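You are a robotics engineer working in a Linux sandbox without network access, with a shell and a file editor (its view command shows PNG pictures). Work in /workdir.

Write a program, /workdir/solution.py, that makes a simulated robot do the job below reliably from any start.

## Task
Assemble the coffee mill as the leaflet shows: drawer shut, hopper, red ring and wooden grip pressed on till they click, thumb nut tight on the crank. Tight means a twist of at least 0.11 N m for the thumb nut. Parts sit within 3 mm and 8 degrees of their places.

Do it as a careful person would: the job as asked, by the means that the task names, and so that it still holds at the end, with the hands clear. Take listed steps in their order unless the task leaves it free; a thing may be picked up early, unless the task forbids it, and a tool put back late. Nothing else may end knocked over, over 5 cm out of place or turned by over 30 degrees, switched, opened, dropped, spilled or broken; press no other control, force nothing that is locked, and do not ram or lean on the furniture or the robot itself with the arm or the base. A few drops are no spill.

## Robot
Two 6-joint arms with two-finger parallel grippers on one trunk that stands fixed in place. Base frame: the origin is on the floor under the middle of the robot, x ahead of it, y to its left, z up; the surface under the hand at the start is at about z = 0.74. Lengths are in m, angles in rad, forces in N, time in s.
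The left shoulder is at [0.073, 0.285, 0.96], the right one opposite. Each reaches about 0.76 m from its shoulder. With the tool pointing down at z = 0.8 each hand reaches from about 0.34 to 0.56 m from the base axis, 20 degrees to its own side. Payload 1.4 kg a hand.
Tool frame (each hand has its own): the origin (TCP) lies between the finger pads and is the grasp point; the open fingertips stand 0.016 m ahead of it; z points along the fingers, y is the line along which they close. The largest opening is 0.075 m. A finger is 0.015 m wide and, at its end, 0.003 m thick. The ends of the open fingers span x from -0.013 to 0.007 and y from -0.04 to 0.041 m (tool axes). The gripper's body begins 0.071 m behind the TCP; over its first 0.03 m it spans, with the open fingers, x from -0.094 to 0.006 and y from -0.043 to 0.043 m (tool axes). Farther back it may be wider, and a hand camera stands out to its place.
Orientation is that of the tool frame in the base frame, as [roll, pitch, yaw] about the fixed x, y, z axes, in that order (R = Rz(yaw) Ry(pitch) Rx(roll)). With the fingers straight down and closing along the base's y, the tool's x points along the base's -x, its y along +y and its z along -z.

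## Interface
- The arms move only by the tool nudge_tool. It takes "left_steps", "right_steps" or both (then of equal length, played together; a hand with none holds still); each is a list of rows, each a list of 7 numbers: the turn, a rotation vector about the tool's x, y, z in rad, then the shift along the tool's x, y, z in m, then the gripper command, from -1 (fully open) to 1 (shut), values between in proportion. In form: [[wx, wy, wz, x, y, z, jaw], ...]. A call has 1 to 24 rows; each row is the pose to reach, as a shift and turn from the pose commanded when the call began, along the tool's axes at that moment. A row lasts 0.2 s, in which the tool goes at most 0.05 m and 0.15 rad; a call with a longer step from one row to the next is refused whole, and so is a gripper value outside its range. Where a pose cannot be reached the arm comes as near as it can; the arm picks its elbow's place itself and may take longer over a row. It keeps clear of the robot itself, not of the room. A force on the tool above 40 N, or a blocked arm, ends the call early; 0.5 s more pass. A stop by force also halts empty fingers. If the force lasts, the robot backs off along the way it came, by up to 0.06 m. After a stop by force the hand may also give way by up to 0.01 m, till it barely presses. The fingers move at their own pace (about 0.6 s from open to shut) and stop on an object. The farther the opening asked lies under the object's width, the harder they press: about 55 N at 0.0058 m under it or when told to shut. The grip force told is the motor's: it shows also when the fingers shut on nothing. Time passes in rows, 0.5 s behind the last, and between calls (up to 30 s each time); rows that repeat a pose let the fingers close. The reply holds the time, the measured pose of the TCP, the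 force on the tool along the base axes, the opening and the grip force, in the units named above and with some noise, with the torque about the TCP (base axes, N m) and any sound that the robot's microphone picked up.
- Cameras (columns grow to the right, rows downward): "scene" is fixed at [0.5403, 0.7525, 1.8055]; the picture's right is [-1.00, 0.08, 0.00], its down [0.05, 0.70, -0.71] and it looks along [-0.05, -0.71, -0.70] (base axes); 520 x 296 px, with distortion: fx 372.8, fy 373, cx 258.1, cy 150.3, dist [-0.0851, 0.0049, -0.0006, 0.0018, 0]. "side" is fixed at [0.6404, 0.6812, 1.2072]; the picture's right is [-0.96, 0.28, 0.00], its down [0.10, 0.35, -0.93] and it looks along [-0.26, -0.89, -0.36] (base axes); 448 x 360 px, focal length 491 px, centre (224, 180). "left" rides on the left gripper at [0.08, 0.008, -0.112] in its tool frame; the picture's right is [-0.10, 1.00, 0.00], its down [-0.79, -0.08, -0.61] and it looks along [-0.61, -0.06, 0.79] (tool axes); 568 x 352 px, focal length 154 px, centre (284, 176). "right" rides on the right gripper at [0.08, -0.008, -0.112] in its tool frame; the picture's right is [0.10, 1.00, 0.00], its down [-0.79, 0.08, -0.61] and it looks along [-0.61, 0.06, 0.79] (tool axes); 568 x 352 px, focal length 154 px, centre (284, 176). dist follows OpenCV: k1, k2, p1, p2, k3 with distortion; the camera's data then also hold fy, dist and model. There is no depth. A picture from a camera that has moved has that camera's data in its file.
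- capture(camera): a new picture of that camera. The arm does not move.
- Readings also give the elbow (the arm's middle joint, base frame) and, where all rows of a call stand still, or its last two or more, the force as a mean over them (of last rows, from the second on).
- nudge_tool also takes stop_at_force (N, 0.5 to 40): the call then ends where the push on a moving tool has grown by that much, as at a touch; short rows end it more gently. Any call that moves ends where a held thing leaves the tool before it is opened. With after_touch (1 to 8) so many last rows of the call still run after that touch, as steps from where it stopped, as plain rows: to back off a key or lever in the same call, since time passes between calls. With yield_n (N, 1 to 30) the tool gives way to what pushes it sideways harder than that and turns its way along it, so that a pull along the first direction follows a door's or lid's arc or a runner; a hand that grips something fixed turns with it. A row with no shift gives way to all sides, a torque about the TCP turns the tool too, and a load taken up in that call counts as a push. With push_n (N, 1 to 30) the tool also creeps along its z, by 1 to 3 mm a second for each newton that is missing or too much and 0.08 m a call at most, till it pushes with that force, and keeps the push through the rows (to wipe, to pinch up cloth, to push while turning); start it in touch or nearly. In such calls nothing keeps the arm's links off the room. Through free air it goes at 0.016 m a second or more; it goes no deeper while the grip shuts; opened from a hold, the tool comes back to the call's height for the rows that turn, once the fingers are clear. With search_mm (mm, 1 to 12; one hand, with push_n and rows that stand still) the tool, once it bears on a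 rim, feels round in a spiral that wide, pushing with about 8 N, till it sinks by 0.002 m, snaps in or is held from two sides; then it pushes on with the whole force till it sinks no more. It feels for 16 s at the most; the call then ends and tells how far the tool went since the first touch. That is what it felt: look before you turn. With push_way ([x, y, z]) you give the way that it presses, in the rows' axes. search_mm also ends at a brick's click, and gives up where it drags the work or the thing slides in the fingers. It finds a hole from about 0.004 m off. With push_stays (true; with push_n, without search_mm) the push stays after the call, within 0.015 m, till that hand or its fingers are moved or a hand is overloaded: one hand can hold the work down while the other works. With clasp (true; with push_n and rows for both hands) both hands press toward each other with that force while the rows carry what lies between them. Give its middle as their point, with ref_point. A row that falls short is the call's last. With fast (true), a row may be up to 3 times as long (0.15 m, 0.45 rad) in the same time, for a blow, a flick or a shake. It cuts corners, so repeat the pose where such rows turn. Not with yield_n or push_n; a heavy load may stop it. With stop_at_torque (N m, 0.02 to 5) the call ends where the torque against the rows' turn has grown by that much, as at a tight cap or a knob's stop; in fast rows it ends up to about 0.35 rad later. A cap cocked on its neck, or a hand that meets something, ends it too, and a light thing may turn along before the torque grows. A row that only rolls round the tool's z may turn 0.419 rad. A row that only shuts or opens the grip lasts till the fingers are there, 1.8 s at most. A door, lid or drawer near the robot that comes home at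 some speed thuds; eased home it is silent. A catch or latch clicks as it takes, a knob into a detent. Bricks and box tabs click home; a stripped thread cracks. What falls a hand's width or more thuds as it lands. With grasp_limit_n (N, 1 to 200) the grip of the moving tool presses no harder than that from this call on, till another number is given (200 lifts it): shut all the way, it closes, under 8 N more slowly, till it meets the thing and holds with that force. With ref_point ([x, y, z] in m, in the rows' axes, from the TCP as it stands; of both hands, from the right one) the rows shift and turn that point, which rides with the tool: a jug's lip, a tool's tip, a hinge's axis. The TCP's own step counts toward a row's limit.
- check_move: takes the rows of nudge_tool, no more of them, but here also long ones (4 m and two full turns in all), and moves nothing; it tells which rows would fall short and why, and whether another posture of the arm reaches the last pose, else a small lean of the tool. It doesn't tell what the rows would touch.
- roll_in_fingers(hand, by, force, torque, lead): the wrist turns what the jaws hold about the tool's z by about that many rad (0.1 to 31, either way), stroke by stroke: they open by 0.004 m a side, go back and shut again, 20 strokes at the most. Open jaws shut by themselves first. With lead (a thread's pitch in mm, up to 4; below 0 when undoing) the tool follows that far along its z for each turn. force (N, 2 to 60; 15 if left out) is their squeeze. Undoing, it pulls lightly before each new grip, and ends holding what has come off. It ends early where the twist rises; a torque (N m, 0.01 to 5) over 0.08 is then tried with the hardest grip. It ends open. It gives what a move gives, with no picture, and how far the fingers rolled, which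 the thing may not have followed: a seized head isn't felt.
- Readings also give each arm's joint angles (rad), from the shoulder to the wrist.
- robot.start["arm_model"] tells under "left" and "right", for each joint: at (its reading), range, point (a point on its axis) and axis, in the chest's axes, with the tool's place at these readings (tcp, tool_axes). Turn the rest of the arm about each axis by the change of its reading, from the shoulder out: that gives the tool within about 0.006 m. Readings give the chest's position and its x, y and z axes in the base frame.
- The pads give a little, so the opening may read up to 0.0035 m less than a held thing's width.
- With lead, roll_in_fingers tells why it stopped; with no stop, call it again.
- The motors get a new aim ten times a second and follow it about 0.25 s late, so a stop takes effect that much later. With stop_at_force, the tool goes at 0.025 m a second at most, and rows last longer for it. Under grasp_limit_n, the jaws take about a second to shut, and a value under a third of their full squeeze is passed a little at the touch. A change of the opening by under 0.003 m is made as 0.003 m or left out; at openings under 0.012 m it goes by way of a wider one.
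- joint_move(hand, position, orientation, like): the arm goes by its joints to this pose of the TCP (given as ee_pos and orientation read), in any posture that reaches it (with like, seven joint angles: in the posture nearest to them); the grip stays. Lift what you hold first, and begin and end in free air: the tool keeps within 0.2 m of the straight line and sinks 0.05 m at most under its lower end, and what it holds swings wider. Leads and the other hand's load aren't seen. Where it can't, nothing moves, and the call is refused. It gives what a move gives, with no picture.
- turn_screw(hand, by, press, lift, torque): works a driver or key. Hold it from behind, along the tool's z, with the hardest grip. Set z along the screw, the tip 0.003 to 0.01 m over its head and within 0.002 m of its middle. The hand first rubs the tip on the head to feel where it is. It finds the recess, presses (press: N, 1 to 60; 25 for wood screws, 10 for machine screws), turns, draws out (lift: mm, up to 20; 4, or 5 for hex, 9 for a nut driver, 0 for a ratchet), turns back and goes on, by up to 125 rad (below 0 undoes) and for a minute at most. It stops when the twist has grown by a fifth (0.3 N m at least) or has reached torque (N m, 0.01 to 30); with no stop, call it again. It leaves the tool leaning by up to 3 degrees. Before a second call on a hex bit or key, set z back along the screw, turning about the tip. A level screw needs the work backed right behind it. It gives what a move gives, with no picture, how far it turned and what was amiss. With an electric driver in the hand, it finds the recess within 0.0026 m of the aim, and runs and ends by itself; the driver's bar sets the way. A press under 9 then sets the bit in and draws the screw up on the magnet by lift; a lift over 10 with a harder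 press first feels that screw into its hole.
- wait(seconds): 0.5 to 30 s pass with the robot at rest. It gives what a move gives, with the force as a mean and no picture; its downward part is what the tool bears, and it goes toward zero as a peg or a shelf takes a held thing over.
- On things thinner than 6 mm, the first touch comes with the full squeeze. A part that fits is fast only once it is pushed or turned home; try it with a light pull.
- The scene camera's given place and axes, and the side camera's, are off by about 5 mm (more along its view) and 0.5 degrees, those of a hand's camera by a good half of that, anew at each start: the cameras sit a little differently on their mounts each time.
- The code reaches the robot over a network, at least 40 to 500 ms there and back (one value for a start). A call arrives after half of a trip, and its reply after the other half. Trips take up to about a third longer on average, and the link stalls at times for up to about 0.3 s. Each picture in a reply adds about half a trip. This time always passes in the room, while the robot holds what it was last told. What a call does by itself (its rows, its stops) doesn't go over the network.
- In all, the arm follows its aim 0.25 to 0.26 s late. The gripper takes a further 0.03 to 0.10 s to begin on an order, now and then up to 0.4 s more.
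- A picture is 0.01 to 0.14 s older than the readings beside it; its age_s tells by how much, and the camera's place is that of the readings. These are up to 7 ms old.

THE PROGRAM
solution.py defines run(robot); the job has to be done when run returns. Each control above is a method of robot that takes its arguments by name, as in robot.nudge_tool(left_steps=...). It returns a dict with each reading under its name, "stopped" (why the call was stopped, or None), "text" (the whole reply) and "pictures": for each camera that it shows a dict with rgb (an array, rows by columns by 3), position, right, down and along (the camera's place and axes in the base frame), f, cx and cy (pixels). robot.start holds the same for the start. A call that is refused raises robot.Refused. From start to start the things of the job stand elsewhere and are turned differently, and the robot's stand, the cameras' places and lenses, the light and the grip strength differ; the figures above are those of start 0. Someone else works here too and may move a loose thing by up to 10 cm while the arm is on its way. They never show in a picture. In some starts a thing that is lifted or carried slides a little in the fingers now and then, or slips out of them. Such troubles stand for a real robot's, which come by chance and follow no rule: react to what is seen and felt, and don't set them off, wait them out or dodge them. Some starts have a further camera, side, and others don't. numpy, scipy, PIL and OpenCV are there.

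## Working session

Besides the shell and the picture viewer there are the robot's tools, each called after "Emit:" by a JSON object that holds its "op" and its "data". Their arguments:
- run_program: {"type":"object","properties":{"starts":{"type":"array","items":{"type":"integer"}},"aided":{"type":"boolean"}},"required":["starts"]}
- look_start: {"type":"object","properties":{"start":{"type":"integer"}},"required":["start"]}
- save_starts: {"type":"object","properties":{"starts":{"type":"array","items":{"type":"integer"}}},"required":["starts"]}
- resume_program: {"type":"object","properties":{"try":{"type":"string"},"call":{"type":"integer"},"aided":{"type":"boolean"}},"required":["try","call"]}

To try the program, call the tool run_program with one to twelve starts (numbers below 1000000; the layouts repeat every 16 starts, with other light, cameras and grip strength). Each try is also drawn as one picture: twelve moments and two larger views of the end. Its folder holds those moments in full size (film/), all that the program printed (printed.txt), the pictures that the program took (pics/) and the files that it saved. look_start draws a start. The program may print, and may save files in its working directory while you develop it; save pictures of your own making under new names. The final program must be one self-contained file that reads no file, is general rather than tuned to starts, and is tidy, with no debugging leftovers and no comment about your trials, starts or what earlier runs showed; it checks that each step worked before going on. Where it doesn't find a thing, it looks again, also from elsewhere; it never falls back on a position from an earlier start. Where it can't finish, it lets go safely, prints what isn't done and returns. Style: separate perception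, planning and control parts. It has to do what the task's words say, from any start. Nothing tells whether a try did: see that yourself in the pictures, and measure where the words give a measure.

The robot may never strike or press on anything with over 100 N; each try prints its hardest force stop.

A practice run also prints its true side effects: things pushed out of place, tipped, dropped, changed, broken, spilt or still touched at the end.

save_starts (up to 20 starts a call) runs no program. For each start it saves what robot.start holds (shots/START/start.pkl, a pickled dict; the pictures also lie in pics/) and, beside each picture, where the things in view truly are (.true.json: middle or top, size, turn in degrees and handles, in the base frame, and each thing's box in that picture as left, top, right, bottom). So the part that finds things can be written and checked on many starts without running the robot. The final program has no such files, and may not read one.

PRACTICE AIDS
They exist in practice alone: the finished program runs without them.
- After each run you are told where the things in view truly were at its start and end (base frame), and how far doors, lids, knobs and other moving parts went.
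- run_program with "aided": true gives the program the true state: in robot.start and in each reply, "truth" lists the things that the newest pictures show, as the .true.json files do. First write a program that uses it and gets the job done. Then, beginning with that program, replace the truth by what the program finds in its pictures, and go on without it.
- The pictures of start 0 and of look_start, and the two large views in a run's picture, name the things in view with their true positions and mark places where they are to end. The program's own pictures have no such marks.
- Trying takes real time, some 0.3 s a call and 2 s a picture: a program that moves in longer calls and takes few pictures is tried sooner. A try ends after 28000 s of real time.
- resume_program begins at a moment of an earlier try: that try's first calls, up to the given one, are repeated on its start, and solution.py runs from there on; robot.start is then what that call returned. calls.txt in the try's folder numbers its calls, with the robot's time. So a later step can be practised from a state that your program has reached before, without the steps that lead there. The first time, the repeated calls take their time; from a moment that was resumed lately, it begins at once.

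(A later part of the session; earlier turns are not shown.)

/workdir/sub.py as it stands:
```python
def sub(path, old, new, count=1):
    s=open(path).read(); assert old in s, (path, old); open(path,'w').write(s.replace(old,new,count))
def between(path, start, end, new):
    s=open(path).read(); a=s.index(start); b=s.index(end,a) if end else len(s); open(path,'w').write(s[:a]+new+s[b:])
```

View /workdir/v/a.png

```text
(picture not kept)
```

```bash
cd /workdir && wc -l src/* && cat t19.py && cat t18.py && ls /tmp/sv_*.pkl | head -30 && grep -n "def map_table" -A45 src/d_finding.py
```

```text
   382 src/a_geometry.py
   119 src/b_shapes.py
   474 src/c_tracking.py
   372 src/d_finding.py
   397 src/e_planning.py
   131 src/f_control.py
   325 src/g_handling.py
   409 src/h_assembly.py
  2609 total
import sys,glob,pickle
from lg2 import *
ims=[];lab=[]
for f in sorted(glob.glob('/tmp/sv_*.pkl')):
    w,views=pickle.load(open(f,'rb')); F=Finder(w)
    if len(sys.argv)>1: F.map_table(views); F.trim_table(views)
    S=np.array([v.shows(TABLE_GRID,w.thing_bodies()) for v in views]); I=np.array([v.tints_at(TABLE_GRID) for v in views])
    im=((I*S[...,None]).sum(0)/(S.sum(0)[...,None]+1e-6)*190).clip(0,255).astype(np.uint8)[...,::-1].copy()
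    im[w.table&~(cv2.erode(w.table.astype(np.uint8),disc(1),borderValue=0)>0)]=(0,200,0)
    ims.append(im[::-1,::-1].copy()); lab.append(f[8:-4])
mont(ims,'v/a.png',4,labels=lab)
import sys,pickle
from t7 import *
for s in sys.argv[1:]:
    w,views=survey(load(s),lambda *a,**k:None)
    for v in views: v.readings={k:x for k,x in v.readings.items() if k!='pictures'}
    w.readings=None
    pickle.dump((w,views),open('/tmp/sv_%s.pkl'%s.split('start')[1],'wb'))
/tmp/sv_12.pkl
/tmp/sv_13.pkl
/tmp/sv_16.pkl
/tmp/sv_17.pkl
/tmp/sv_18.pkl
/tmp/sv_19.pkl
/tmp/sv_20.pkl
/tmp/sv_21.pkl
/tmp/sv_22.pkl
/tmp/sv_23.pkl
/tmp/sv_24.pkl
/tmp/sv_25.pkl
/tmp/sv_26.pkl
/tmp/sv_27.pkl
/tmp/sv_3.pkl
99:    def map_table(self, views):
100-        bare, taken = self.votes(views, 0)
101-        _, labels = cv2.connectedComponents(cv2.morphologyEx((bare > taken).astype(np.uint8), cv2.MORPH_OPEN, disc(3)))
102-        top = np.pad(labels == np.bincount(labels[labels > 0], minlength=2).argmax(), 40).astype(np.uint8)
103-        self.world.table = cv2.erode(cv2.dilate(top, disc(30)), disc(33))[40:-40, 40:-40] > 0
104-
105-    def find_leaflet(self, views):
106-        """Looks for the place at which its pictures are dark and the gaps between them light."""
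107-        rows = [np.array(row) for row in LEAFLET_PICTURES]
108-        marks = np.vstack(rows + [(row[1:] + row[:-1]) / 2 + [0, 12] for row in rows])
109-        signs = np.where(np.arange(len(marks)) < sum(map(len, rows)), 1, -1.5)
110-        marks = np.c_[marks, np.zeros(len(marks))] * MM @ LEAFLET_SLOPE.T
111-
112-        def best_of(direction, distance, turn):
113-            places = pose(rot_z(direction)) @ pose(rot_z(turn - np.pi / 2), np.outer(distance, [1, 0, 0]) + TABLE_Z * UP)
114-            scores = np.zeros(len(places))
115-            for some in batches(np.arange(len(places)), 20000):
116-                for view in views:
117-                    tints = view.tints_at(apply(places[some], marks))
118-                    scores[some] += np.clip(2.5 * (0.9 - tints[..., 2]), 0, 1) @ signs
119-            k = scores.argmax()
120-            return scores[k], places[k], (direction[k], distance[k], turn[k])
121-
122-        found = best_of(*grid(np.arange(-1.3, 1.3, 0.025), np.arange(0.5, 1, 0.02), np.arange(-0.6, 0.61, 0.1)))[2]
123-        fine = np.linspace(-1, 1, 11)
124-        score, place, _ = best_of(*grid(*(at + span * fine for at, span in zip(found, (0.03, 0.03, 0.12)))))
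125-        self.world.fixtures = [Body(LEAFLET, place, None)] if score > 3 * len(views) else []
126-
127-    def spots(self, views):
128-        """The middles of unknown things on the table, and how thick each is."""
129-        bare, taken = self.votes(views, 8 * MM)
130-        thickness = cv2.distanceTransform((taken > 1.5 * bare).astype(np.uint8), cv2.DIST_L2, 5)
131-        thickness = cv2.GaussianBlur(thickness, (0, 0), 1.5)
132-        in_reach = np.min([norm(TABLE_GRID[..., :2] - ARM_BASE[hand][:2]) for hand in HANDS], axis=0) < 0.82
133-        peaks = (thickness >= cv2.dilate(thickness, disc(4))) & (thickness > 0.3) & self.world.table & in_reach
134-        return TABLE_GRID[peaks], thickness[peaks] * CELL
135-
136-    def weigh(self, name, views, poses):
137-        """The best of these poses for a thing and its riders, shifted to where the best views show it."""
138-        world, shape = self.world, SHAPES[name]
139-        group = world.group(name)
140-        riders = [(SHAPES[other], inv(world.pose(name)) @ world.pose(other)) for other in group]
141-        centre = apply(poses, shape.middle[None]).mean((0, 1))
142-        patches = [Patch(view, centre, shape.radius, world.thing_bodies(group)) for view in views]
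143-        patches = sorted([p for p in patches if p.worth > 0.03], key=lambda p: -p.worth)[:4]
144-        if not patches:
```

```bash
cd /workdir; cat build.sh; cat hd.py
```

```text
#!/bin/bash
# usage: build.sh [extra files...]  -> solution.py (and lib.py without the extras)
cat src/[a-z]_*.py > lib.py
cat lib.py "$@" > solution.py
import sys; sys.path.insert(0,'/workdir')
from sub import *
A,B,C,D,E,F,G,H=['/workdir/src/'+n+'.py' for n in 'a_geometry b_shapes c_tracking d_finding e_planning f_control g_handling h_assembly'.split()]
```

```bash
cd /workdir && cat src/d_finding.py
```

```text
# ======================================================================================
# Perception: finding things by their colours
# ======================================================================================

Find = namedtuple("Find", "score pose")
SEARCH_YAWS = {"box": range(0, 90, 10), "drawer": range(0, 360, 15), "hopper": range(0, 180, 15),
               "stand": range(0, 90, 15), "crank": range(0, 360, 12), "burr": range(0, 180, 15)}
PATCH_STEPS, DRAWING = np.arange(-30, 31) / 14, np.s_[12:-12, 12:-12]


def disc(radius):
    return cv2.getStructuringElement(cv2.MORPH_ELLIPSE, (2 * radius + 1,) * 2)


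def correlate(image, pattern):
    return cv2.matchTemplate(image.astype(np.float32), pattern.astype(np.float32), cv2.TM_CCORR)


class Patch:
    """The piece of a view round one spot, to be compared with drawings of a thing."""

    def __init__(self, view, centre, radius, others):
        self.eye, self.centre = view.pose[:3, 3], centre
        axes = limb_pose(self.eye, centre)[:3, :2]
        self.points = centre + radius * np.stack(np.meshgrid(PATCH_STEPS, PATCH_STEPS), -1) @ axes.T
        cell = norm(np.diff(view.project(self.points[30, 30:32]), axis=0))[0] + 1e-6
        self.blur = np.hypot(0.7, min(0.7 / cell, 3))
        self.free = view.shows(self.points, others)
        self.worth = self.free[20:41, 20:41].mean() ** 2 * min(cell, 1.5)
        self.seen = colour_code(cv2.GaussianBlur(view.tints_at(self.points), (0, 0), 0.7)) * self.free[..., None]

    def compare(self, bodies):
        """How much of the colours these bodies explain (1: all, 0: no more than the bare table), and after what shift."""
        rays = unit(self.points[DRAWING] - self.eye)
        material = cast(bodies, self.eye, rays.reshape(-1, 3))[1].reshape(rays.shape[:2])
        drawn = colour_code(cv2.GaussianBlur(TINT[material], (0, 0), self.blur))
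        near = cv2.dilate((material != TABLE).astype(np.uint8), disc(4))
        power = (drawn ** 2).sum(-1)
        gain = 2 * correlate(self.seen, drawn) - correlate((self.seen ** 2).sum(-1), near)
        scores = gain / (0.85 * correlate(self.free, power) + 0.15 * power.sum() + 1e-6)
        row, column = np.unravel_index(scores.argmax(), scores.shape)
        ray = self.points[row + 18, column + 18] - self.eye
        return scores.max(), self.eye + ray * (self.centre[2] - self.eye[2]) / min(ray[2], -1e-3) - self.centre


class Streaks:
    """The lines in some views that no known thing accounts for. The shiny shaft has no colour to go by, but is one."""

    # Marks along and beside the shaft (mm), and how much a line there speaks for it.
    ALONG, BESIDE, WEIGHT = np.transpose([*((z, 0, 1) for z in (4, 50, 64, 78, 92, 106, 119)), (-12, 0, -1), (134, 0, -1),
                                          *((z, y, weight) for z, weight in ((27, 0.7), (96, -0.7)) for y in (-10, 10))])

    def __init__(self, views, things):
        self.grains = {}
        for view in views:
            pixels = np.stack(np.meshgrid(*(np.arange(1, size, 3) for size in view.size)), -1)
            free = cast(things + view.robot, view.pose[:3, 3], view.rays(pixels.reshape(-1, 2)))[2] < 0
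            free = cv2.erode(cv2.resize(free.reshape(pixels.shape[:2]).astype(np.float32), tuple(view.size)), disc(4))
            self.grains[view] = np.dstack([view.grain * free[..., None], free])

    def at(self, view, points):
        """Grain and weight at these points; nearer views count for more."""
        seen = cv2.remap(self.grains[view], view.project(points).astype(np.float32), None, cv2.INTER_LINEAR)
        return seen * np.minimum(view.focal[0] / norm(points - view.pose[:3, 3]) / 450, 1)[..., None] ** 2

    def strength(self, points):
        seen = [self.at(view, points) for view in self.grains]
        return sum(norm(s[..., :2]) for s in seen) / (sum(s[..., 2] for s in seen) + 0.5)

    def scores(self, poses):
        """For each of these poses of the shaft: how well it shows as a line (1: plainly). One view alone counts for little."""
        axis, counts = apply(poses, np.outer(self.ALONG * MM, UP)), []
        for view in self.grains:
            beside = unit(np.cross(poses[:, :3, 2], axis[:, 0] - view.pose[:3, 3]))
            seen = self.at(view, axis + self.BESIDE[:, None] * MM * beside[:, None])
            x, y = unit(np.diff(view.project(axis[:, :2]), axis=1)).transpose(2, 0, 1)
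            along = np.maximum(seen[..., 0] * (x * x - y * y) + seen[..., 1] * 2 * x * y, 0)
            counts.append([along @ self.WEIGHT, seen[..., 2] @ self.WEIGHT.clip(0)])
        counts = np.array(counts)
        shown, possible = counts.sum(0) - 0.7 * np.take_along_axis(counts, counts[:, :1].argmax(0)[None], 0)[0]
        return 1.7 * shown / (possible + 2)


class Finder:
    """Finds the table, the leaflet and things whose place isn't known."""

    def __init__(self, world):
        self.world = world

    def votes(self, views, height):
        """For each cell over the table: in how many views it is bare, and in how many something unknown is there."""
        points, bare, taken = TABLE_GRID + height * UP, 0, 0
        for view in views:
            shown, plain = view.shows(points, self.world.thing_bodies()), is_bare(view.tints_at(points))
            bare, taken = bare + (shown & plain), taken + (shown & ~plain)
        return bare, taken

    def map_table(self, views):
        bare, taken = self.votes(views, 0)
        _, labels = cv2.connectedComponents(cv2.morphologyEx((bare > taken).astype(np.uint8), cv2.MORPH_OPEN, disc(3)))
        top = np.pad(labels == np.bincount(labels[labels > 0], minlength=2).argmax(), 40).astype(np.uint8)
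        self.world.table = cv2.erode(cv2.dilate(top, disc(30)), disc(33))[40:-40, 40:-40] > 0

    def find_leaflet(self, views):
        """Looks for the place at which its pictures are dark and the gaps between them light."""
        rows = [np.array(row) for row in LEAFLET_PICTURES]
        marks = np.vstack(rows + [(row[1:] + row[:-1]) / 2 + [0, 12] for row in rows])
        signs = np.where(np.arange(len(marks)) < sum(map(len, rows)), 1, -1.5)
        marks = np.c_[marks, np.zeros(len(marks))] * MM @ LEAFLET_SLOPE.T

        def best_of(direction, distance, turn):
            places = pose(rot_z(direction)) @ pose(rot_z(turn - np.pi / 2), np.outer(distance, [1, 0, 0]) + TABLE_Z * UP)
            scores = np.zeros(len(places))
            for some in batches(np.arange(len(places)), 20000):
                for view in views:
                    tints = view.tints_at(apply(places[some], marks))
                    scores[some] += np.clip(2.5 * (0.9 - tints[..., 2]), 0, 1) @ signs
            k = scores.argmax()
            return scores[k], places[k], (direction[k], distance[k], turn[k])

        found = best_of(*grid(np.arange(-1.3, 1.3, 0.025), np.arange(0.5, 1, 0.02), np.arange(-0.6, 0.61, 0.1)))[2]
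        fine = np.linspace(-1, 1, 11)
        score, place, _ = best_of(*grid(*(at + span * fine for at, span in zip(found, (0.03, 0.03, 0.12)))))
        self.world.fixtures = [Body(LEAFLET, place, None)] if score > 3 * len(views) else []

    def spots(self, views):
        """The middles of unknown things on the table, and how thick each is."""
        bare, taken = self.votes(views, 8 * MM)
        thickness = cv2.distanceTransform((taken > 1.5 * bare).astype(np.uint8), cv2.DIST_L2, 5)
        thickness = cv2.GaussianBlur(thickness, (0, 0), 1.5)
        in_reach = np.min([norm(TABLE_GRID[..., :2] - ARM_BASE[hand][:2]) for hand in HANDS], axis=0) < 0.82
        peaks = (thickness >= cv2.dilate(thickness, disc(4))) & (thickness > 0.3) & self.world.table & in_reach
        return TABLE_GRID[peaks], thickness[peaks] * CELL

    def weigh(self, name, views, poses):
        """The best of these poses for a thing and its riders, shifted to where the best views show it."""
        world, shape = self.world, SHAPES[name]
        group = world.group(name)
        riders = [(SHAPES[other], inv(world.pose(name)) @ world.pose(other)) for other in group]
        centre = apply(poses, shape.middle[None]).mean((0, 1))
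        patches = [Patch(view, centre, shape.radius, world.thing_bodies(group)) for view in views]
        patches = sorted([p for p in patches if p.worth > 0.03], key=lambda p: -p.worth)[:4]
        if not patches:
            return Find(np.nan, poses[0])
        worth = np.array([p.worth for p in patches])
        results = [[p.compare([(s, T @ on) for s, on in riders]) for p in patches] for T in poses]
        scores = np.array([[max(score, -0.5) for score, _ in row] for row in results]) @ worth / worth.sum()
        best = scores.argmax()
        return Find(scores[best], shift(np.median([way for _, way in results[best]], axis=0)) @ poses[best])

    def search(self, name, views, rest):
        """The likeliest poses of a thing that rests on the table in this way, the best first."""
        shape = SHAPES[name]
        yaws = np.array(range(0, 360, 15) if np.sin(rest.lean) > 0.1 else SEARCH_YAWS.get(name, [0])) * DEG
        rests = resting(name, rest.lean, rest.spins)

        def best_at(spot, yaws, rests):
            return self.weigh(name, views, np.vstack([pose(rot_z(yaws), [*spot[:2], TABLE_Z]) @ T for T in rests]))

        def ranked(finds):
            return sorted([find for find in finds if find.score > 0], key=lambda find: -find.score)

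        rough = ranked(best_at(spot, yaws[::2], rests[:1]) for spot, thickness in zip(*self.spots(views))
                       if 0.25 * shape.half[:2].min() < thickness + 2 * MM < 1.3 * shape.radius)
        return ranked(best_at(apply(find.pose, shape.middle), yaws, rests) for find in rough[:3])

    def search_shaft(self, views):
        """The likeliest poses of the dropped shaft: back in its stand, lying, or leaning on something with either end."""
        shape, things, random = SHAPES["shaft"], self.world.thing_bodies(), np.random.default_rng(0)
        streaks, in_stand = Streaks(views, things), self.world.pose("stand") @ SHAFT_IN_STAND

        def poses(x, y, yaw, lean):
            R = rot_z(yaw) @ rot_y(lean)
            return pose(R, np.c_[np.c_[x, y] - 75 * MM * R[:, :2, 2], TABLE_Z + foot_height("shaft", R)])

        finds = [Find(streaks.scores(in_stand[None])[0] + 0.15, in_stand)]
        for lean, leans in ((RESTS["shaft"][1].lean, False), (60 * DEG, True), (80 * DEG, True), (109 * DEG, True)):
            strength = streaks.strength(TABLE_GRID + apply(resting("shaft", lean), 75 * MM * UP) * UP) * self.world.table
            cell, yaw = grid(strength.argsort(None)[-250:], np.arange(0, 360, 4) * DEG)
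            guesses = np.c_[TABLE_GRID.reshape(-1, 3)[cell.astype(int), :2], yaw, np.full(len(yaw), lean)]
            guesses = guesses[streaks.scores(poses(*guesses.T)).argsort()[-600:]]
            for scatter in np.outer([1, 0.8, 0.5, 0.3, 0], [6 * MM, 6 * MM, 3 * DEG, 3 * DEG * leans]):
                tried = poses(*guesses.T)
                gap = gaps([(shape, tried)], things, 30 * MM)
                scores = streaks.scores(tried) - 30 * np.maximum(-gap, gap * leans)
                guesses = np.repeat(guesses[scores.argsort()[-15:]], 40, axis=0) + scatter * random.normal(size=(600, 4))
            finds.append(Find(scores.max(), tried[scores.argmax()]))
        return finds

    def search_all(self, name, views, each=3):
        """The likeliest poses for each way in which a thing can rest."""
        if name == "shaft":
            return self.search_shaft(views)
        return [find for rest in RESTS[name] for find in self.search(name, views, rest)[:each]]

    def outline_scores(self, name, views, poses):
        """For each of these poses of a thing: how much of its outline is seen, less what is missed."""
        world, group = self.world, self.world.group(name)
        others, scores = world.thing_bodies(group), np.zeros(len(poses))
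        for (k, T), view in itertools.product(enumerate(poses), views):
            bodies = [Body(SHAPES[part], T @ inv(world.pose(name)) @ world.pose(part), None) for part in group]
            line = outline(view, bodies + others + view.robot, range(len(group)))
            if len(line.pixels):
                offset, clarity = find_edges(view, line, np.full(len(line.pixels), 2.5))
                scores[k] += (clarity / (1 + (offset / 2) ** 2) - 0.25).sum()
        return scores

    def best_turn(self, name, views, turns, axis):
        """Of these turns about an axis through the thing's origin: the pose in which its outline is best seen."""
        poses = [twisted(self.world.pose(name), np.r_[0, 0, 0, turn * axis]) for turn in turns]
        scores = self.outline_scores(name, views, poses)
        return poses[(scores + 0.5 * (np.roll(scores, 1) + np.roll(scores, -1))).argmax()]

    def quarter_turn(self, views):
        """The turn that the box's pose needs for its front to be the side with the dark opening."""
        box, turns = self.world.pose("box"), pose(rot_z(np.arange(4) * np.pi / 2))
        marks = np.array([(-15, -54.5, 42), (0, -54.5, 42), (15, -54.5, 42), (-44, -54.5, 36), (44, -54.5, 36)]) * MM
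        points, darkness = apply(box @ turns, marks), np.zeros(4)
        for view in views:
            faced = -((box @ turns)[:, :3, 1] * unit(view.pose[:3, 3] - points[:, 1])).sum(1) > 0.35
            faced &= view.shows(points, self.world.thing_bodies(["box"])).all(1)
            light = np.log(view.tints_at(points)[..., 0] + 0.05)
            darkness += faced * (light[:, 3:].min(1) - light[:, :3].mean(1) - 0.15)
        return turns[darkness.argmax()]


# ======================================================================================
# Perception: looking
# ======================================================================================

HARDLY_SEEN, SURELY_SEEN, CHANCE_EDGES = 0.4, 0.7, 5
POSSIBLE, LIKELY, PLAIN, CERTAIN = 0.45, 0.6, 0.7, 0.8
LANDMARKS, SMALL_THINGS = ("box", "hopper", "drawer"), ("stand", "ring", "nut", "grip", "crank", "burr", "shaft")


class Lookout:
    """Takes pictures and keeps the belief in step with them."""

    def __init__(self, robot, world):
        self.robot, self.world, self.finder = robot, world, Finder(world)
        self.fixed_cameras = [name for name in world.cameras if name not in HANDS]
        self.matches = {}

    def shoot(self, *cameras):
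        return [View(name, self.robot.capture(camera=name)["pictures"][name], self.world.readings) for name in cameras]

    def look(self, *cameras):
        """Follows the known things in new pictures, also if they have slid a little, and forgets those that are gone."""
        world, views = self.world, self.shoot(*cameras)
        before = world.save()
        self.matches = world.follow(views)
        for name in SHAPES:
            if self.matches.get(name, 1) < SURELY_SEEN and (world.holder(name) or name in world.loose()):
                unmoved = world.save()
                world.restore(before)
                world.loosen(name, spread(3, 4, 5, 5) if world.holder(name) else spread(6, 0, 0, 6))
                loosened, matches = world.save(), world.follow(views)
                if matches.get(name, 0) > max(self.matches[name] + 0.12, 0.6):
                    before, self.matches = loosened, matches
                else:
                    world.restore(unmoved)
        for name in world.loose():
            if self.matches.get(name, 1) < HARDLY_SEEN and self.is_gone(name, views):
                world.forget(name)
        return views

    def near_views(self, name, views):
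        """The views that show the thing's place large and free, the largest first."""
        world, shape = self.world, SHAPES[name]
        centre, others = apply(world.pose(name), shape.middle[None]), world.thing_bodies(world.group(name))
        marks = apply(world.pose(name), shape.feelers)
        sizes = {view: view.focal[0] * shape.radius / norm(view.pose[:3, 3] - centre[0]) for view in views
                 if view.covers(view.project(centre), 20)[0] and view.shows(marks, others).mean() > 0.5}
        return dict(sorted(sizes.items(), key=lambda item: -item[1]))

    def is_gone(self, name, views):
        if max(self.near_views(name, views).values(), default=0) < 11:
            return False
        place = self.world.pose(name)
        find = self.finder.weigh(name, views, place[None])
        return self.matches[name] < 0.2 or find.score < 0.25 or norm(find.pose[:3, 3] - place[:3, 3]) > 6 * MM

    def mend_spin(self, name, views):
        """Lugs and bridge are small marks on round things: tries all the ways in which they may point."""
        if name in TWO_ENDED and views:
            place = self.world.pose(name)
            best = self.finder.best_turn(name, views, np.arange(-90, 90, 6) * DEG, place[:3, 2])
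            if norm(difference(best, place)[3:]) > 15 * DEG:
                self.world.things[name].value = best
                self.world.loosen(name, np.r_[0, 0, 0, 5 * DEG * np.abs(place[:3, 2])])
                self.review(views)

    def review(self, views):
        """Fits the belief to earlier pictures; tells how well each thing matched in most of them."""
        now, matches = self.world.readings, {}
        for view in views:
            self.world.take_readings(view.readings)
            for name, match in self.world.follow([view]).items():
                matches.setdefault(name, []).append(match)
        self.world.take_readings(now)
        return {name: np.median(values) for name, values in matches.items()}

    def take_stock(self, views):
        """First bearings. The big things are found in single pictures; they bring the cameras into line for the rest."""
        world, finder = self.world, self.finder
        world.put("shaft", SHAFT_IN_STAND, spread(0.5, 0.3, 0.7, 3), world.things["stand"])
        world.forget("stand")
        self.review(views)
        finder.map_table(views)
        for name in LANDMARKS:
            best, source = Find(POSSIBLE, None), None
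            for view in views:
                for find in finder.search(name, [view], RESTS[name][0])[:1] if best.score < CERTAIN else []:
                    best, source = (find, view) if find.score > best.score else (best, source)
            if source:
                world.put(name, best.pose, spread(8, 0.1, 0.02, 8))
                if self.review([source] + views).get(name, 0) < WELL_SEEN:
                    world.forget(name)
        finder.find_leaflet(views)
        finder.map_table(views)
        self.face_box(views)
        self.locate(views, LIKELY, upright=True)

    def face_box(self, views):
        if "box" in self.world.known:
            self.world.things["box"].value = self.world.pose("box") @ self.finder.quarter_turn(views)

    def locate(self, views, least, upright=False):
        """Looks for the missing things in these pictures."""
        world = self.world
        for name in LANDMARKS + SMALL_THINGS:
            if name in world.missing():
                finds = self.finder.search(name, views, RESTS[name][0]) if upright else self.finder.search_all(name, views)
                unfound = world.save()
                best, belief = least, unfound
                for find in sorted(finds, key=lambda find: -find.score)[:5]:
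                    if (find.score + 1) / 2 > best:
                        score = self.try_find(name, views, find)
                        best, belief = (score, world.save()) if score > best else (best, belief)
                        world.restore(unfound)
                world.restore(belief)

    def try_find(self, name, views, find):
        """Believes the thing to be where its colours are; tells how well colours and outline agree with that."""
        world, place, lean = self.world, find.pose, np.sin(lean_of(find.pose))
        if name in ("box", "stand"):
            turn = yaw_of(world.pose(name)) - yaw_of(place)
            place = place @ pose(rot_z(turn - wrap(turn, np.pi / 2)))
        world.put(name, place, spread(5, 0.1 + 0.8 * lean, 0.02 + 6 * lean, 8))
        near = list(self.near_views(name, views))[:5]
        self.review(near[::-1])
        self.mend_spin(name, near[:2])
        match = self.review(near[:3]).get(name, find.score)
        return (find.score + match) / 2 - 0.05 * (lean_of(place) > 0.1) if match > HARDLY_SEEN else 0

    def reconsider(self, name, views):
        """Tries the ways in which a part may lie, also end for end, and keeps that in which its outline is best seen."""
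        world, finder = self.world, self.finder
        self.review(views)
        places = [world.pose(name)]
        world.forget(name)
        unfound = world.save()
        beliefs = {CHANCE_EDGES: unfound}
        places += [find.pose for find in finder.search_all(name, views, 1) if find.score > 0.2]
        for place in places:
            pivot = shift(apply(place, SHAPES[name].middle))
            for turn in (0, np.pi) if name == "crank" or np.sin(lean_of(place)) > 0.1 else (0,):
                world.restore(unfound)
                self.try_find(name, views, Find(0, pivot @ pose(rot_z(turn)) @ inv(pivot) @ place))
                beliefs[finder.outline_scores(name, views, [world.pose(name)])[0]] = world.save()
        world.restore(beliefs[max(beliefs)])
```

```bash
cd /workdir && cat src/g_handling.py
```

```text
# ======================================================================================
# Control: handling things
# ======================================================================================

Hold = namedtuple("Hold", "name arm grasp")
SURVEY = np.array([(-0.35, 0.1, 1.5, 1.0, 1.8, -0.4), (0.2, 0.25, 1.35, 0.9, 1.2, 0.5),
                   (0.6, -0.1, 1.8, 0.85, 1.57, 0), (0.85, 0.15, 1.55, 1.3, 1.57, -0.3)])
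WIGGLE_PERIODS, WIGGLE_PHASES = np.array([6, 6, 5, 9, 11, 12]), np.array([np.pi / 2, 0, 0, 0, 0, 0])


def is_displaced(name, T, before):
    step = difference(T, before)
    spun = 0 if name in ROUND else norm(step[3:])
    return norm(step[:3]) > 12 * MM or max(spun, norm(T[:3, 2] - before[:3, 2])) > 15 * DEG


class Handler:
    """Finds things, picks them up, brings them into line and lets them go."""

    def __init__(self, robot):
        self.world = World(robot.start)
        self.lookout, self.planner = Lookout(robot, self.world), Planner(self.world)
        self.arms = {}
        for hand in HANDS:
            self.arms[hand] = Arm(robot, self.world, hand, self.arms)
        self.first_views = [View(name, picture, robot.start) for name, picture in robot.start["pictures"].items()]
        self.held = None

    def look(self, *cameras):
        """Follows the things. If one seems gone, looks again with all cameras, and goes on only if it is still there."""
        world, lookout = self.world, self.lookout
        places = {name: world.pose(name) for name in world.loose() if name in world.known}
        views = lookout.look(*cameras)
        if doubted := [name for name in places if name not in world.known]:
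            more = views + lookout.shoot(*(name for name in world.cameras if name not in cameras))
            lookout.review(more)
            lookout.locate(more, PLAIN)
            for name in doubted:
                if name not in world.known or is_displaced(name, world.pose(name), places[name]):
                    raise Setback("the %s isn't where it was" % name)
        return views

    def travel(self, arm, q, opening=None):
        if opening is not None and abs(arm.opening - opening) > 2 * MM:
            arm.open_to(opening)
        load = self.held.name if self.held and self.held.arm is arm else None
        arm.follow(self.planner.path(arm.hand, q, load), (22 if load else 36) * MM)

    def park(self, arm):
        if np.abs(arm.q - REST).max() > 0.1:
            try:
                self.travel(arm, REST)
            except NoWay:
                self.travel(self.arms[OTHER[arm.hand]], REST)
                self.travel(arm, REST)

    def free_arms(self):
        return [arm for arm in self.arms.values() if not self.held or self.held.arm is not arm]

    def survey(self):
        """Pictures of the whole table from all sides."""
        lookout, views = self.lookout, []
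        for arm in self.arms.values():
            self.park(arm)
        for arm in self.free_arms():
            arm.set_jaw(FULL_OPENING)
            for k in np.flatnonzero(self.planner.clearance(arm.hand, SURVEY, FULL_OPENING) >= TRAVEL_GAP):
                self.travel(arm, SURVEY[k])
                views += lookout.shoot(arm.hand, *([] if k % 3 else ["scene"]))
            self.park(arm)
        return sorted(self.glance() + views, key=lambda view: view.camera != "scene")

    def take_stock(self):
        self.lookout.take_stock(self.survey() + self.first_views)

    def find_missing(self):
        """Looks from where the hands are, then from near where the thing last was, then all over the table."""
        world, lookout, views = self.world, self.lookout, []
        for source, least in ((self.glance, PLAIN), (self.peer, LIKELY), (self.survey, LIKELY), *[(list, POSSIBLE)] * 3):
            if lost := world.missing():
                views += source()
                lookout.review(views)
                lookout.locate(views, least)
                for name in lost:
                    if name in TOPPLED and name in world.known:
                        views += self.inspect(name)

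    def glance(self):
        return self.lookout.shoot(*self.lookout.fixed_cameras, *HANDS)

    def inspect(self, name):
        """A close look from two sides, to tell whether a part is there and how it lies."""
        middle, views = apply(self.world.pose(name), SHAPES[name].middle), []
        arm = min(self.free_arms(), key=lambda arm: norm(middle - ARM_BASE[arm.hand]))
        with contextlib.suppress(NoWay):
            self.park(self.arms[OTHER[arm.hand]])
            for across in bearing(arm.hand, middle) + np.array([-45, 45]) * DEG:
                self.travel(arm, self.planner.viewpoint(arm.hand, middle, [name], 0.6, across), FULL_OPENING)
                views += self.lookout.shoot(arm.hand)
        if views:
            self.lookout.reconsider(name, views)
        return views

    def peer(self):
        name, views = self.world.missing()[0], []
        spot = np.r_[self.world.pose(name)[:2, 3], TABLE_Z + 20 * MM]
        anywhere_near = [(Shape(drum(170, (0, 130), TABLE)), shift(spot))]
        for arm in self.free_arms():
            with contextlib.suppress(NoWay):
                self.travel(arm, self.planner.viewpoint(arm.hand, spot, [], 0.9, keep_clear=anywhere_near))
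                views += self.lookout.shoot(arm.hand)
                self.park(arm)
        return views + self.lookout.shoot(*self.lookout.fixed_cameras)

    def write_off(self, name):
        """The thing is loose from now on, and has to be found anew."""
        self.world.put(name, self.world.pose(name), np.ones(6))
        self.world.forget(name)

    def recover(self):
        """After a setback: a dropped part written off, the hands up and out of touch."""
        if self.held:
            name, arm, grasp = self.held
            arm.bear(arm.load)
            if arm.opening < max(grasp.width / 4, 1.2 * MM):
                self.write_off(name)
                self.held, arm.load = None, 0.0
        for arm in self.arms.values():
            if np.abs(arm.q - REST).max() > 0.1:
                if arm in self.free_arms() and arm.jaw > 0.99:
                    arm.open_to(arm.opening + 20 * MM)
                self.rise(arm)
        for arm in self.free_arms():
            if arm.jaw > -1:
                arm.open_to(FULL_OPENING)

    def rise(self, arm):
        if abs(arm.tool[2, 1]) > 0.85 and arm in self.free_arms():
            arm.slide(arm.tool @ BACK_OFF)
        heights = np.arange(0, 0.111, 0.01)
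        tools = raised(arm.tool, heights)
        usable = (joint_room(arm.joints_for(tools)) > LEAST_ROOM) & (tools[:, 2, 3] < TABLE_Z + 0.28)
        arm.slide(tools[np.cumprod(usable[1:]).sum()])

    def tool_for(self, T):
        """The tool pose that brings the held thing to T."""
        return T @ inv(self.world.pose(self.held.name)) @ self.held.arm.tool

    def reach_for(self, name, arm, grasp):
        """Brings the open fingers round the part, looking on the way."""
        world, place = self.world, self.world.pose(name)
        self.travel(arm, arm.joints_for(raised(place @ grasp.approach, LIFT)), grasp.opening)
        for height, tolerance, tries in ((LIFT, 2 * MM, 1), (0, MM, 4)):
            world.loosen(name, spread(1, 0, 0, 0.5))
            views = self.look(arm.hand)
            self.lookout.mend_spin(name, views if height else [])
            if self.lookout.matches.get(name, 1) < HARDLY_SEEN:
                self.write_off(name)
            if name not in world.known or is_displaced(name, world.pose(name), place):
                raise Setback("the %s isn't as it was" % name)
            arm.settle(raised(world.pose(name) @ grasp.approach, height), tolerance, tries)
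            if height:
                arm.slide(raised(world.pose(name) @ grasp.approach, 3 * MM))

    def pick(self, name, plan):
        world, arm, grasp = self.world, self.arms[plan.hand], plan.grasp
        self.park(self.arms[OTHER[arm.hand]])
        if self.held:
            return
        try:
            self.reach_for(name, arm, grasp)
        except NoWay:
            self.planner.ways_barred[name, arm.hand] += 1 + self.planner.ways_barred[name, arm.hand]
            self.planner.discourage(name, grasp)
            raise
        arm.open_to(0, GENTLE_SQUEEZE if name in ROUND + TWO_ENDED and grasp.width > 15 * MM else FULL_SQUEEZE)
        if not max(grasp.width - 4.5 * MM, 0.8 * MM) < arm.opening < grasp.width + 5 * MM:
            world.loosen(name, spread(4, 0, 0, 8))
            self.planner.discourage(name, grasp)
            if name in TOPPLED and name in world.loose():
                self.write_off(name)
            raise Setback("the fingers didn't get the %s" % name)
        world.put(name, world.pose(name) @ grasp.approach @ inv(grasp.tool), spread(1.3, 1, 1, 3), world.tools[arm.hand])
        self.held, top = Hold(name, arm, grasp), raised(arm.tool, LIFT)
        arm.bear(sum(WEIGHT[part] for part in world.group(name)))
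        arm.slide(top)
        arm.settle(top, 3 * MM, 2)
        self.check_hold()

    def check_hold(self, *more_cameras):
        name, arm, grasp = self.held
        if arm.opening < max(grasp.width / 4, 0.8 * MM):
            raise Setback("the %s has slipped out" % name)
        self.world.loosen(name, spread(0.3, 0.3, 0.3, 0.3))
        return self.look(arm.hand, *more_cameras)

    def carry(self, T):
        self.travel(self.held.arm, self.held.arm.joints_for(self.tool_for(T)))

    def set_down(self, goal):
        name, arm, _ = self.held
        self.carry(raised(goal, LIFT))
        self.check_hold()
        arm.settle(self.tool_for(raised(goal, LIFT)), 3 * MM, 2)
        arm.slide(self.tool_for(raised(goal, 6 * MM)))
        arm.slide(self.tool_for(raised(goal, -2 * MM)), 2 * MM)
        arm.bear(0)
        self.release(settled(name, self.world.pose(name)), spread(2 + 3 * (lean_of(goal) > 0), 0.1, 0.02, 2))
        if abs(nearest_rest(name, lean_of(goal)).lean - lean_of(goal)) > DEG:
            self.write_off(name)
        self.look(arm.hand)

    def release(self, place, sigma, on=None, rise=LIFT):
        name, arm, grasp = self.held
        self.world.put(name, place, sigma, self.world.things.get(on))
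        self.held = None
        arm.open_to(grasp.opening)
        arm.slide(raised(arm.tool, rise))

    def rake(self, name):
        hand, start, end = self.planner.rake(name)
        arm, place = self.arms[hand], self.world.pose(name)
        self.park(self.arms[OTHER[hand]])
        self.travel(arm, arm.joints_for(raised(start, LIFT)), 0)
        self.look(hand)
        mended = shift((self.world.pose(name) - place)[:3, 3])
        arm.slide(mended @ start, 4 * MM)
        arm.settle(mended @ start, 2 * MM, 2)
        self.write_off(name)
        arm.slide(mended @ end, 4 * MM, -UP)
        arm.slide(raised(end, LIFT))

    def move(self, name, plan):
        if not np.isfinite(plan.cost):
            if name in self.world.loose() and not self.held:
                self.rake(name)
            raise NoWay("no grasp for the %s where it was" % name)
        self.pick(name, plan)
        self.set_down(plan.goal)
        self.find_missing()
        if name not in self.world.known:
            raise Setback("the %s is lost" % name)

    def put_away(self):
        """Frees the hand that holds something. An upright shaft goes back into its stand."""
        name, arm, _ = self.held
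        plan = self.planner.stopover(name)
        if name != "shaft" or np.isfinite(plan.cost):
            return self.move(name, plan)

        def place(height):
            return raised(self.world.pose("stand") @ SHAFT_IN_STAND, height) @ pose(rot_z(turn))

        turn = (bearing(arm.hand, self.world.pose("stand")[:3, 3]) - bearing(arm.hand, arm.tool[:3, 3])
                + yaw_of(self.world.pose(name)) - yaw_of(self.world.pose("stand")))
        self.carry(place(LIFT))
        self.align(functools.partial(place, 25 * MM), MM)
        self.insert(place, MM, -UP, np.array([2 * MM, 2 * MM, 0, 0, 0, 0]))
        arm.bear(0)
        self.release(place(0), spread(0.5, 0.3, 0.7, 3), "stand")

    def fetch(self, name, goals, rise, touching=(), hands=HANDS):
        """Takes the part so that it can be fitted at one of the goals, by way of the table if need be; tells which."""
        world, planner = self.world, self.planner
        for _ in range(6):
            costs = planner.fitting_costs(name, goals, rise, touching, hands)
            plan = planner.transfer(name, goals, costs)
            if plan.cost > (20 if name == "shaft" else 1.5):
                detour = planner.stopover(name, costs, [(BOX_ROOM, world.pose("box"))])
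                if not detour.cost + 0.5 >= plan.cost or np.isinf(plan.cost):
                    self.move(name, detour)
                    continue
            self.pick(name, plan)
            return np.abs(goals - plan.goal).sum((1, 2)).argmin()
        raise NoWay("no grasp by which the %s can be fitted" % name)

    def watch(self, point, names, places):
        """Brings the free hand's camera to see `point` from the side, clear of the held part's coming places."""
        world, arm = self.world, self.held.arm
        other, sight = self.arms[OTHER[arm.hand]], point - world.cameras[arm.hand].pose[:3, 3]
        taken = [piece for T in places for piece in world.arm_shapes(arm.hand, arm.joints_for(self.tool_for(T)), 0.05)]
        other.set_jaw(FULL_OPENING)
        with contextlib.suppress(NoWay):
            self.travel(other, self.planner.viewpoint(other.hand, point, names, 0.3, np.arctan2(*sight[1::-1]), taken))

    def align(self, target, tolerance, *more_cameras):
        """Looks and corrects till the held part is at target()."""
        arm = self.held.arm
        if arm.squeeze < FULL_SQUEEZE:
            arm.open_to(0)
        for _ in range(4):
            views = self.check_hold(*more_cameras)
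            if arm.miss(self.tool_for(target())) < 1.3 * tolerance:
                break
            arm.settle(self.tool_for(target()), tolerance, 5)
        return views

    def insert(self, place, end, force, swing, pivot=(0, 0, 0)):
        """Moves the held part along place(distance to go) as far as `end`; tells what is left to go.

        Where it sticks, it is pushed with `force` and wiggled about the pivot by growing multiples of `swing`.
        """
        name, arm, _ = self.held
        way, pivot = unit(place(0)[:3, 3] - place(10 * MM)[:3, 3]), shift(pivot)
        rows, effort = np.arange(1, ROWS_PER_CALL + 1)[:, None], 0
        wiggle = np.sin(2 * np.pi * rows / WIGGLE_PERIODS + WIGGLE_PHASES) * np.abs(np.sin(np.pi * rows / len(rows))) ** 0.5

        def to_go():
            return (place(0)[:3, 3] - self.world.pose(name)[:3, 3]) @ way

        for _ in range(30):
            left = to_go()
            if left < end + (2 * MM if effort > 1 else 0) or effort > 4:
                break
            if effort:
                poses = [place(left) @ twisted(pivot, step) @ inv(pivot) for step in effort * wiggle * swing]
                q = arm.joints_for(self.tool_for(np.array(poses)))
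                arm.play(arm.aims_for(q) + arm.strain(q, force))
            else:
                distances = np.linspace(left, max(left - 12 * MM, end - 3 * MM), 9)[1:]
                arm.play(arm.leading_aims([self.tool_for(place(distance)) for distance in distances]))
            effort = effort + 1 if left - to_go() < (2 if effort else 6) * MM else 0
        return to_go()
```

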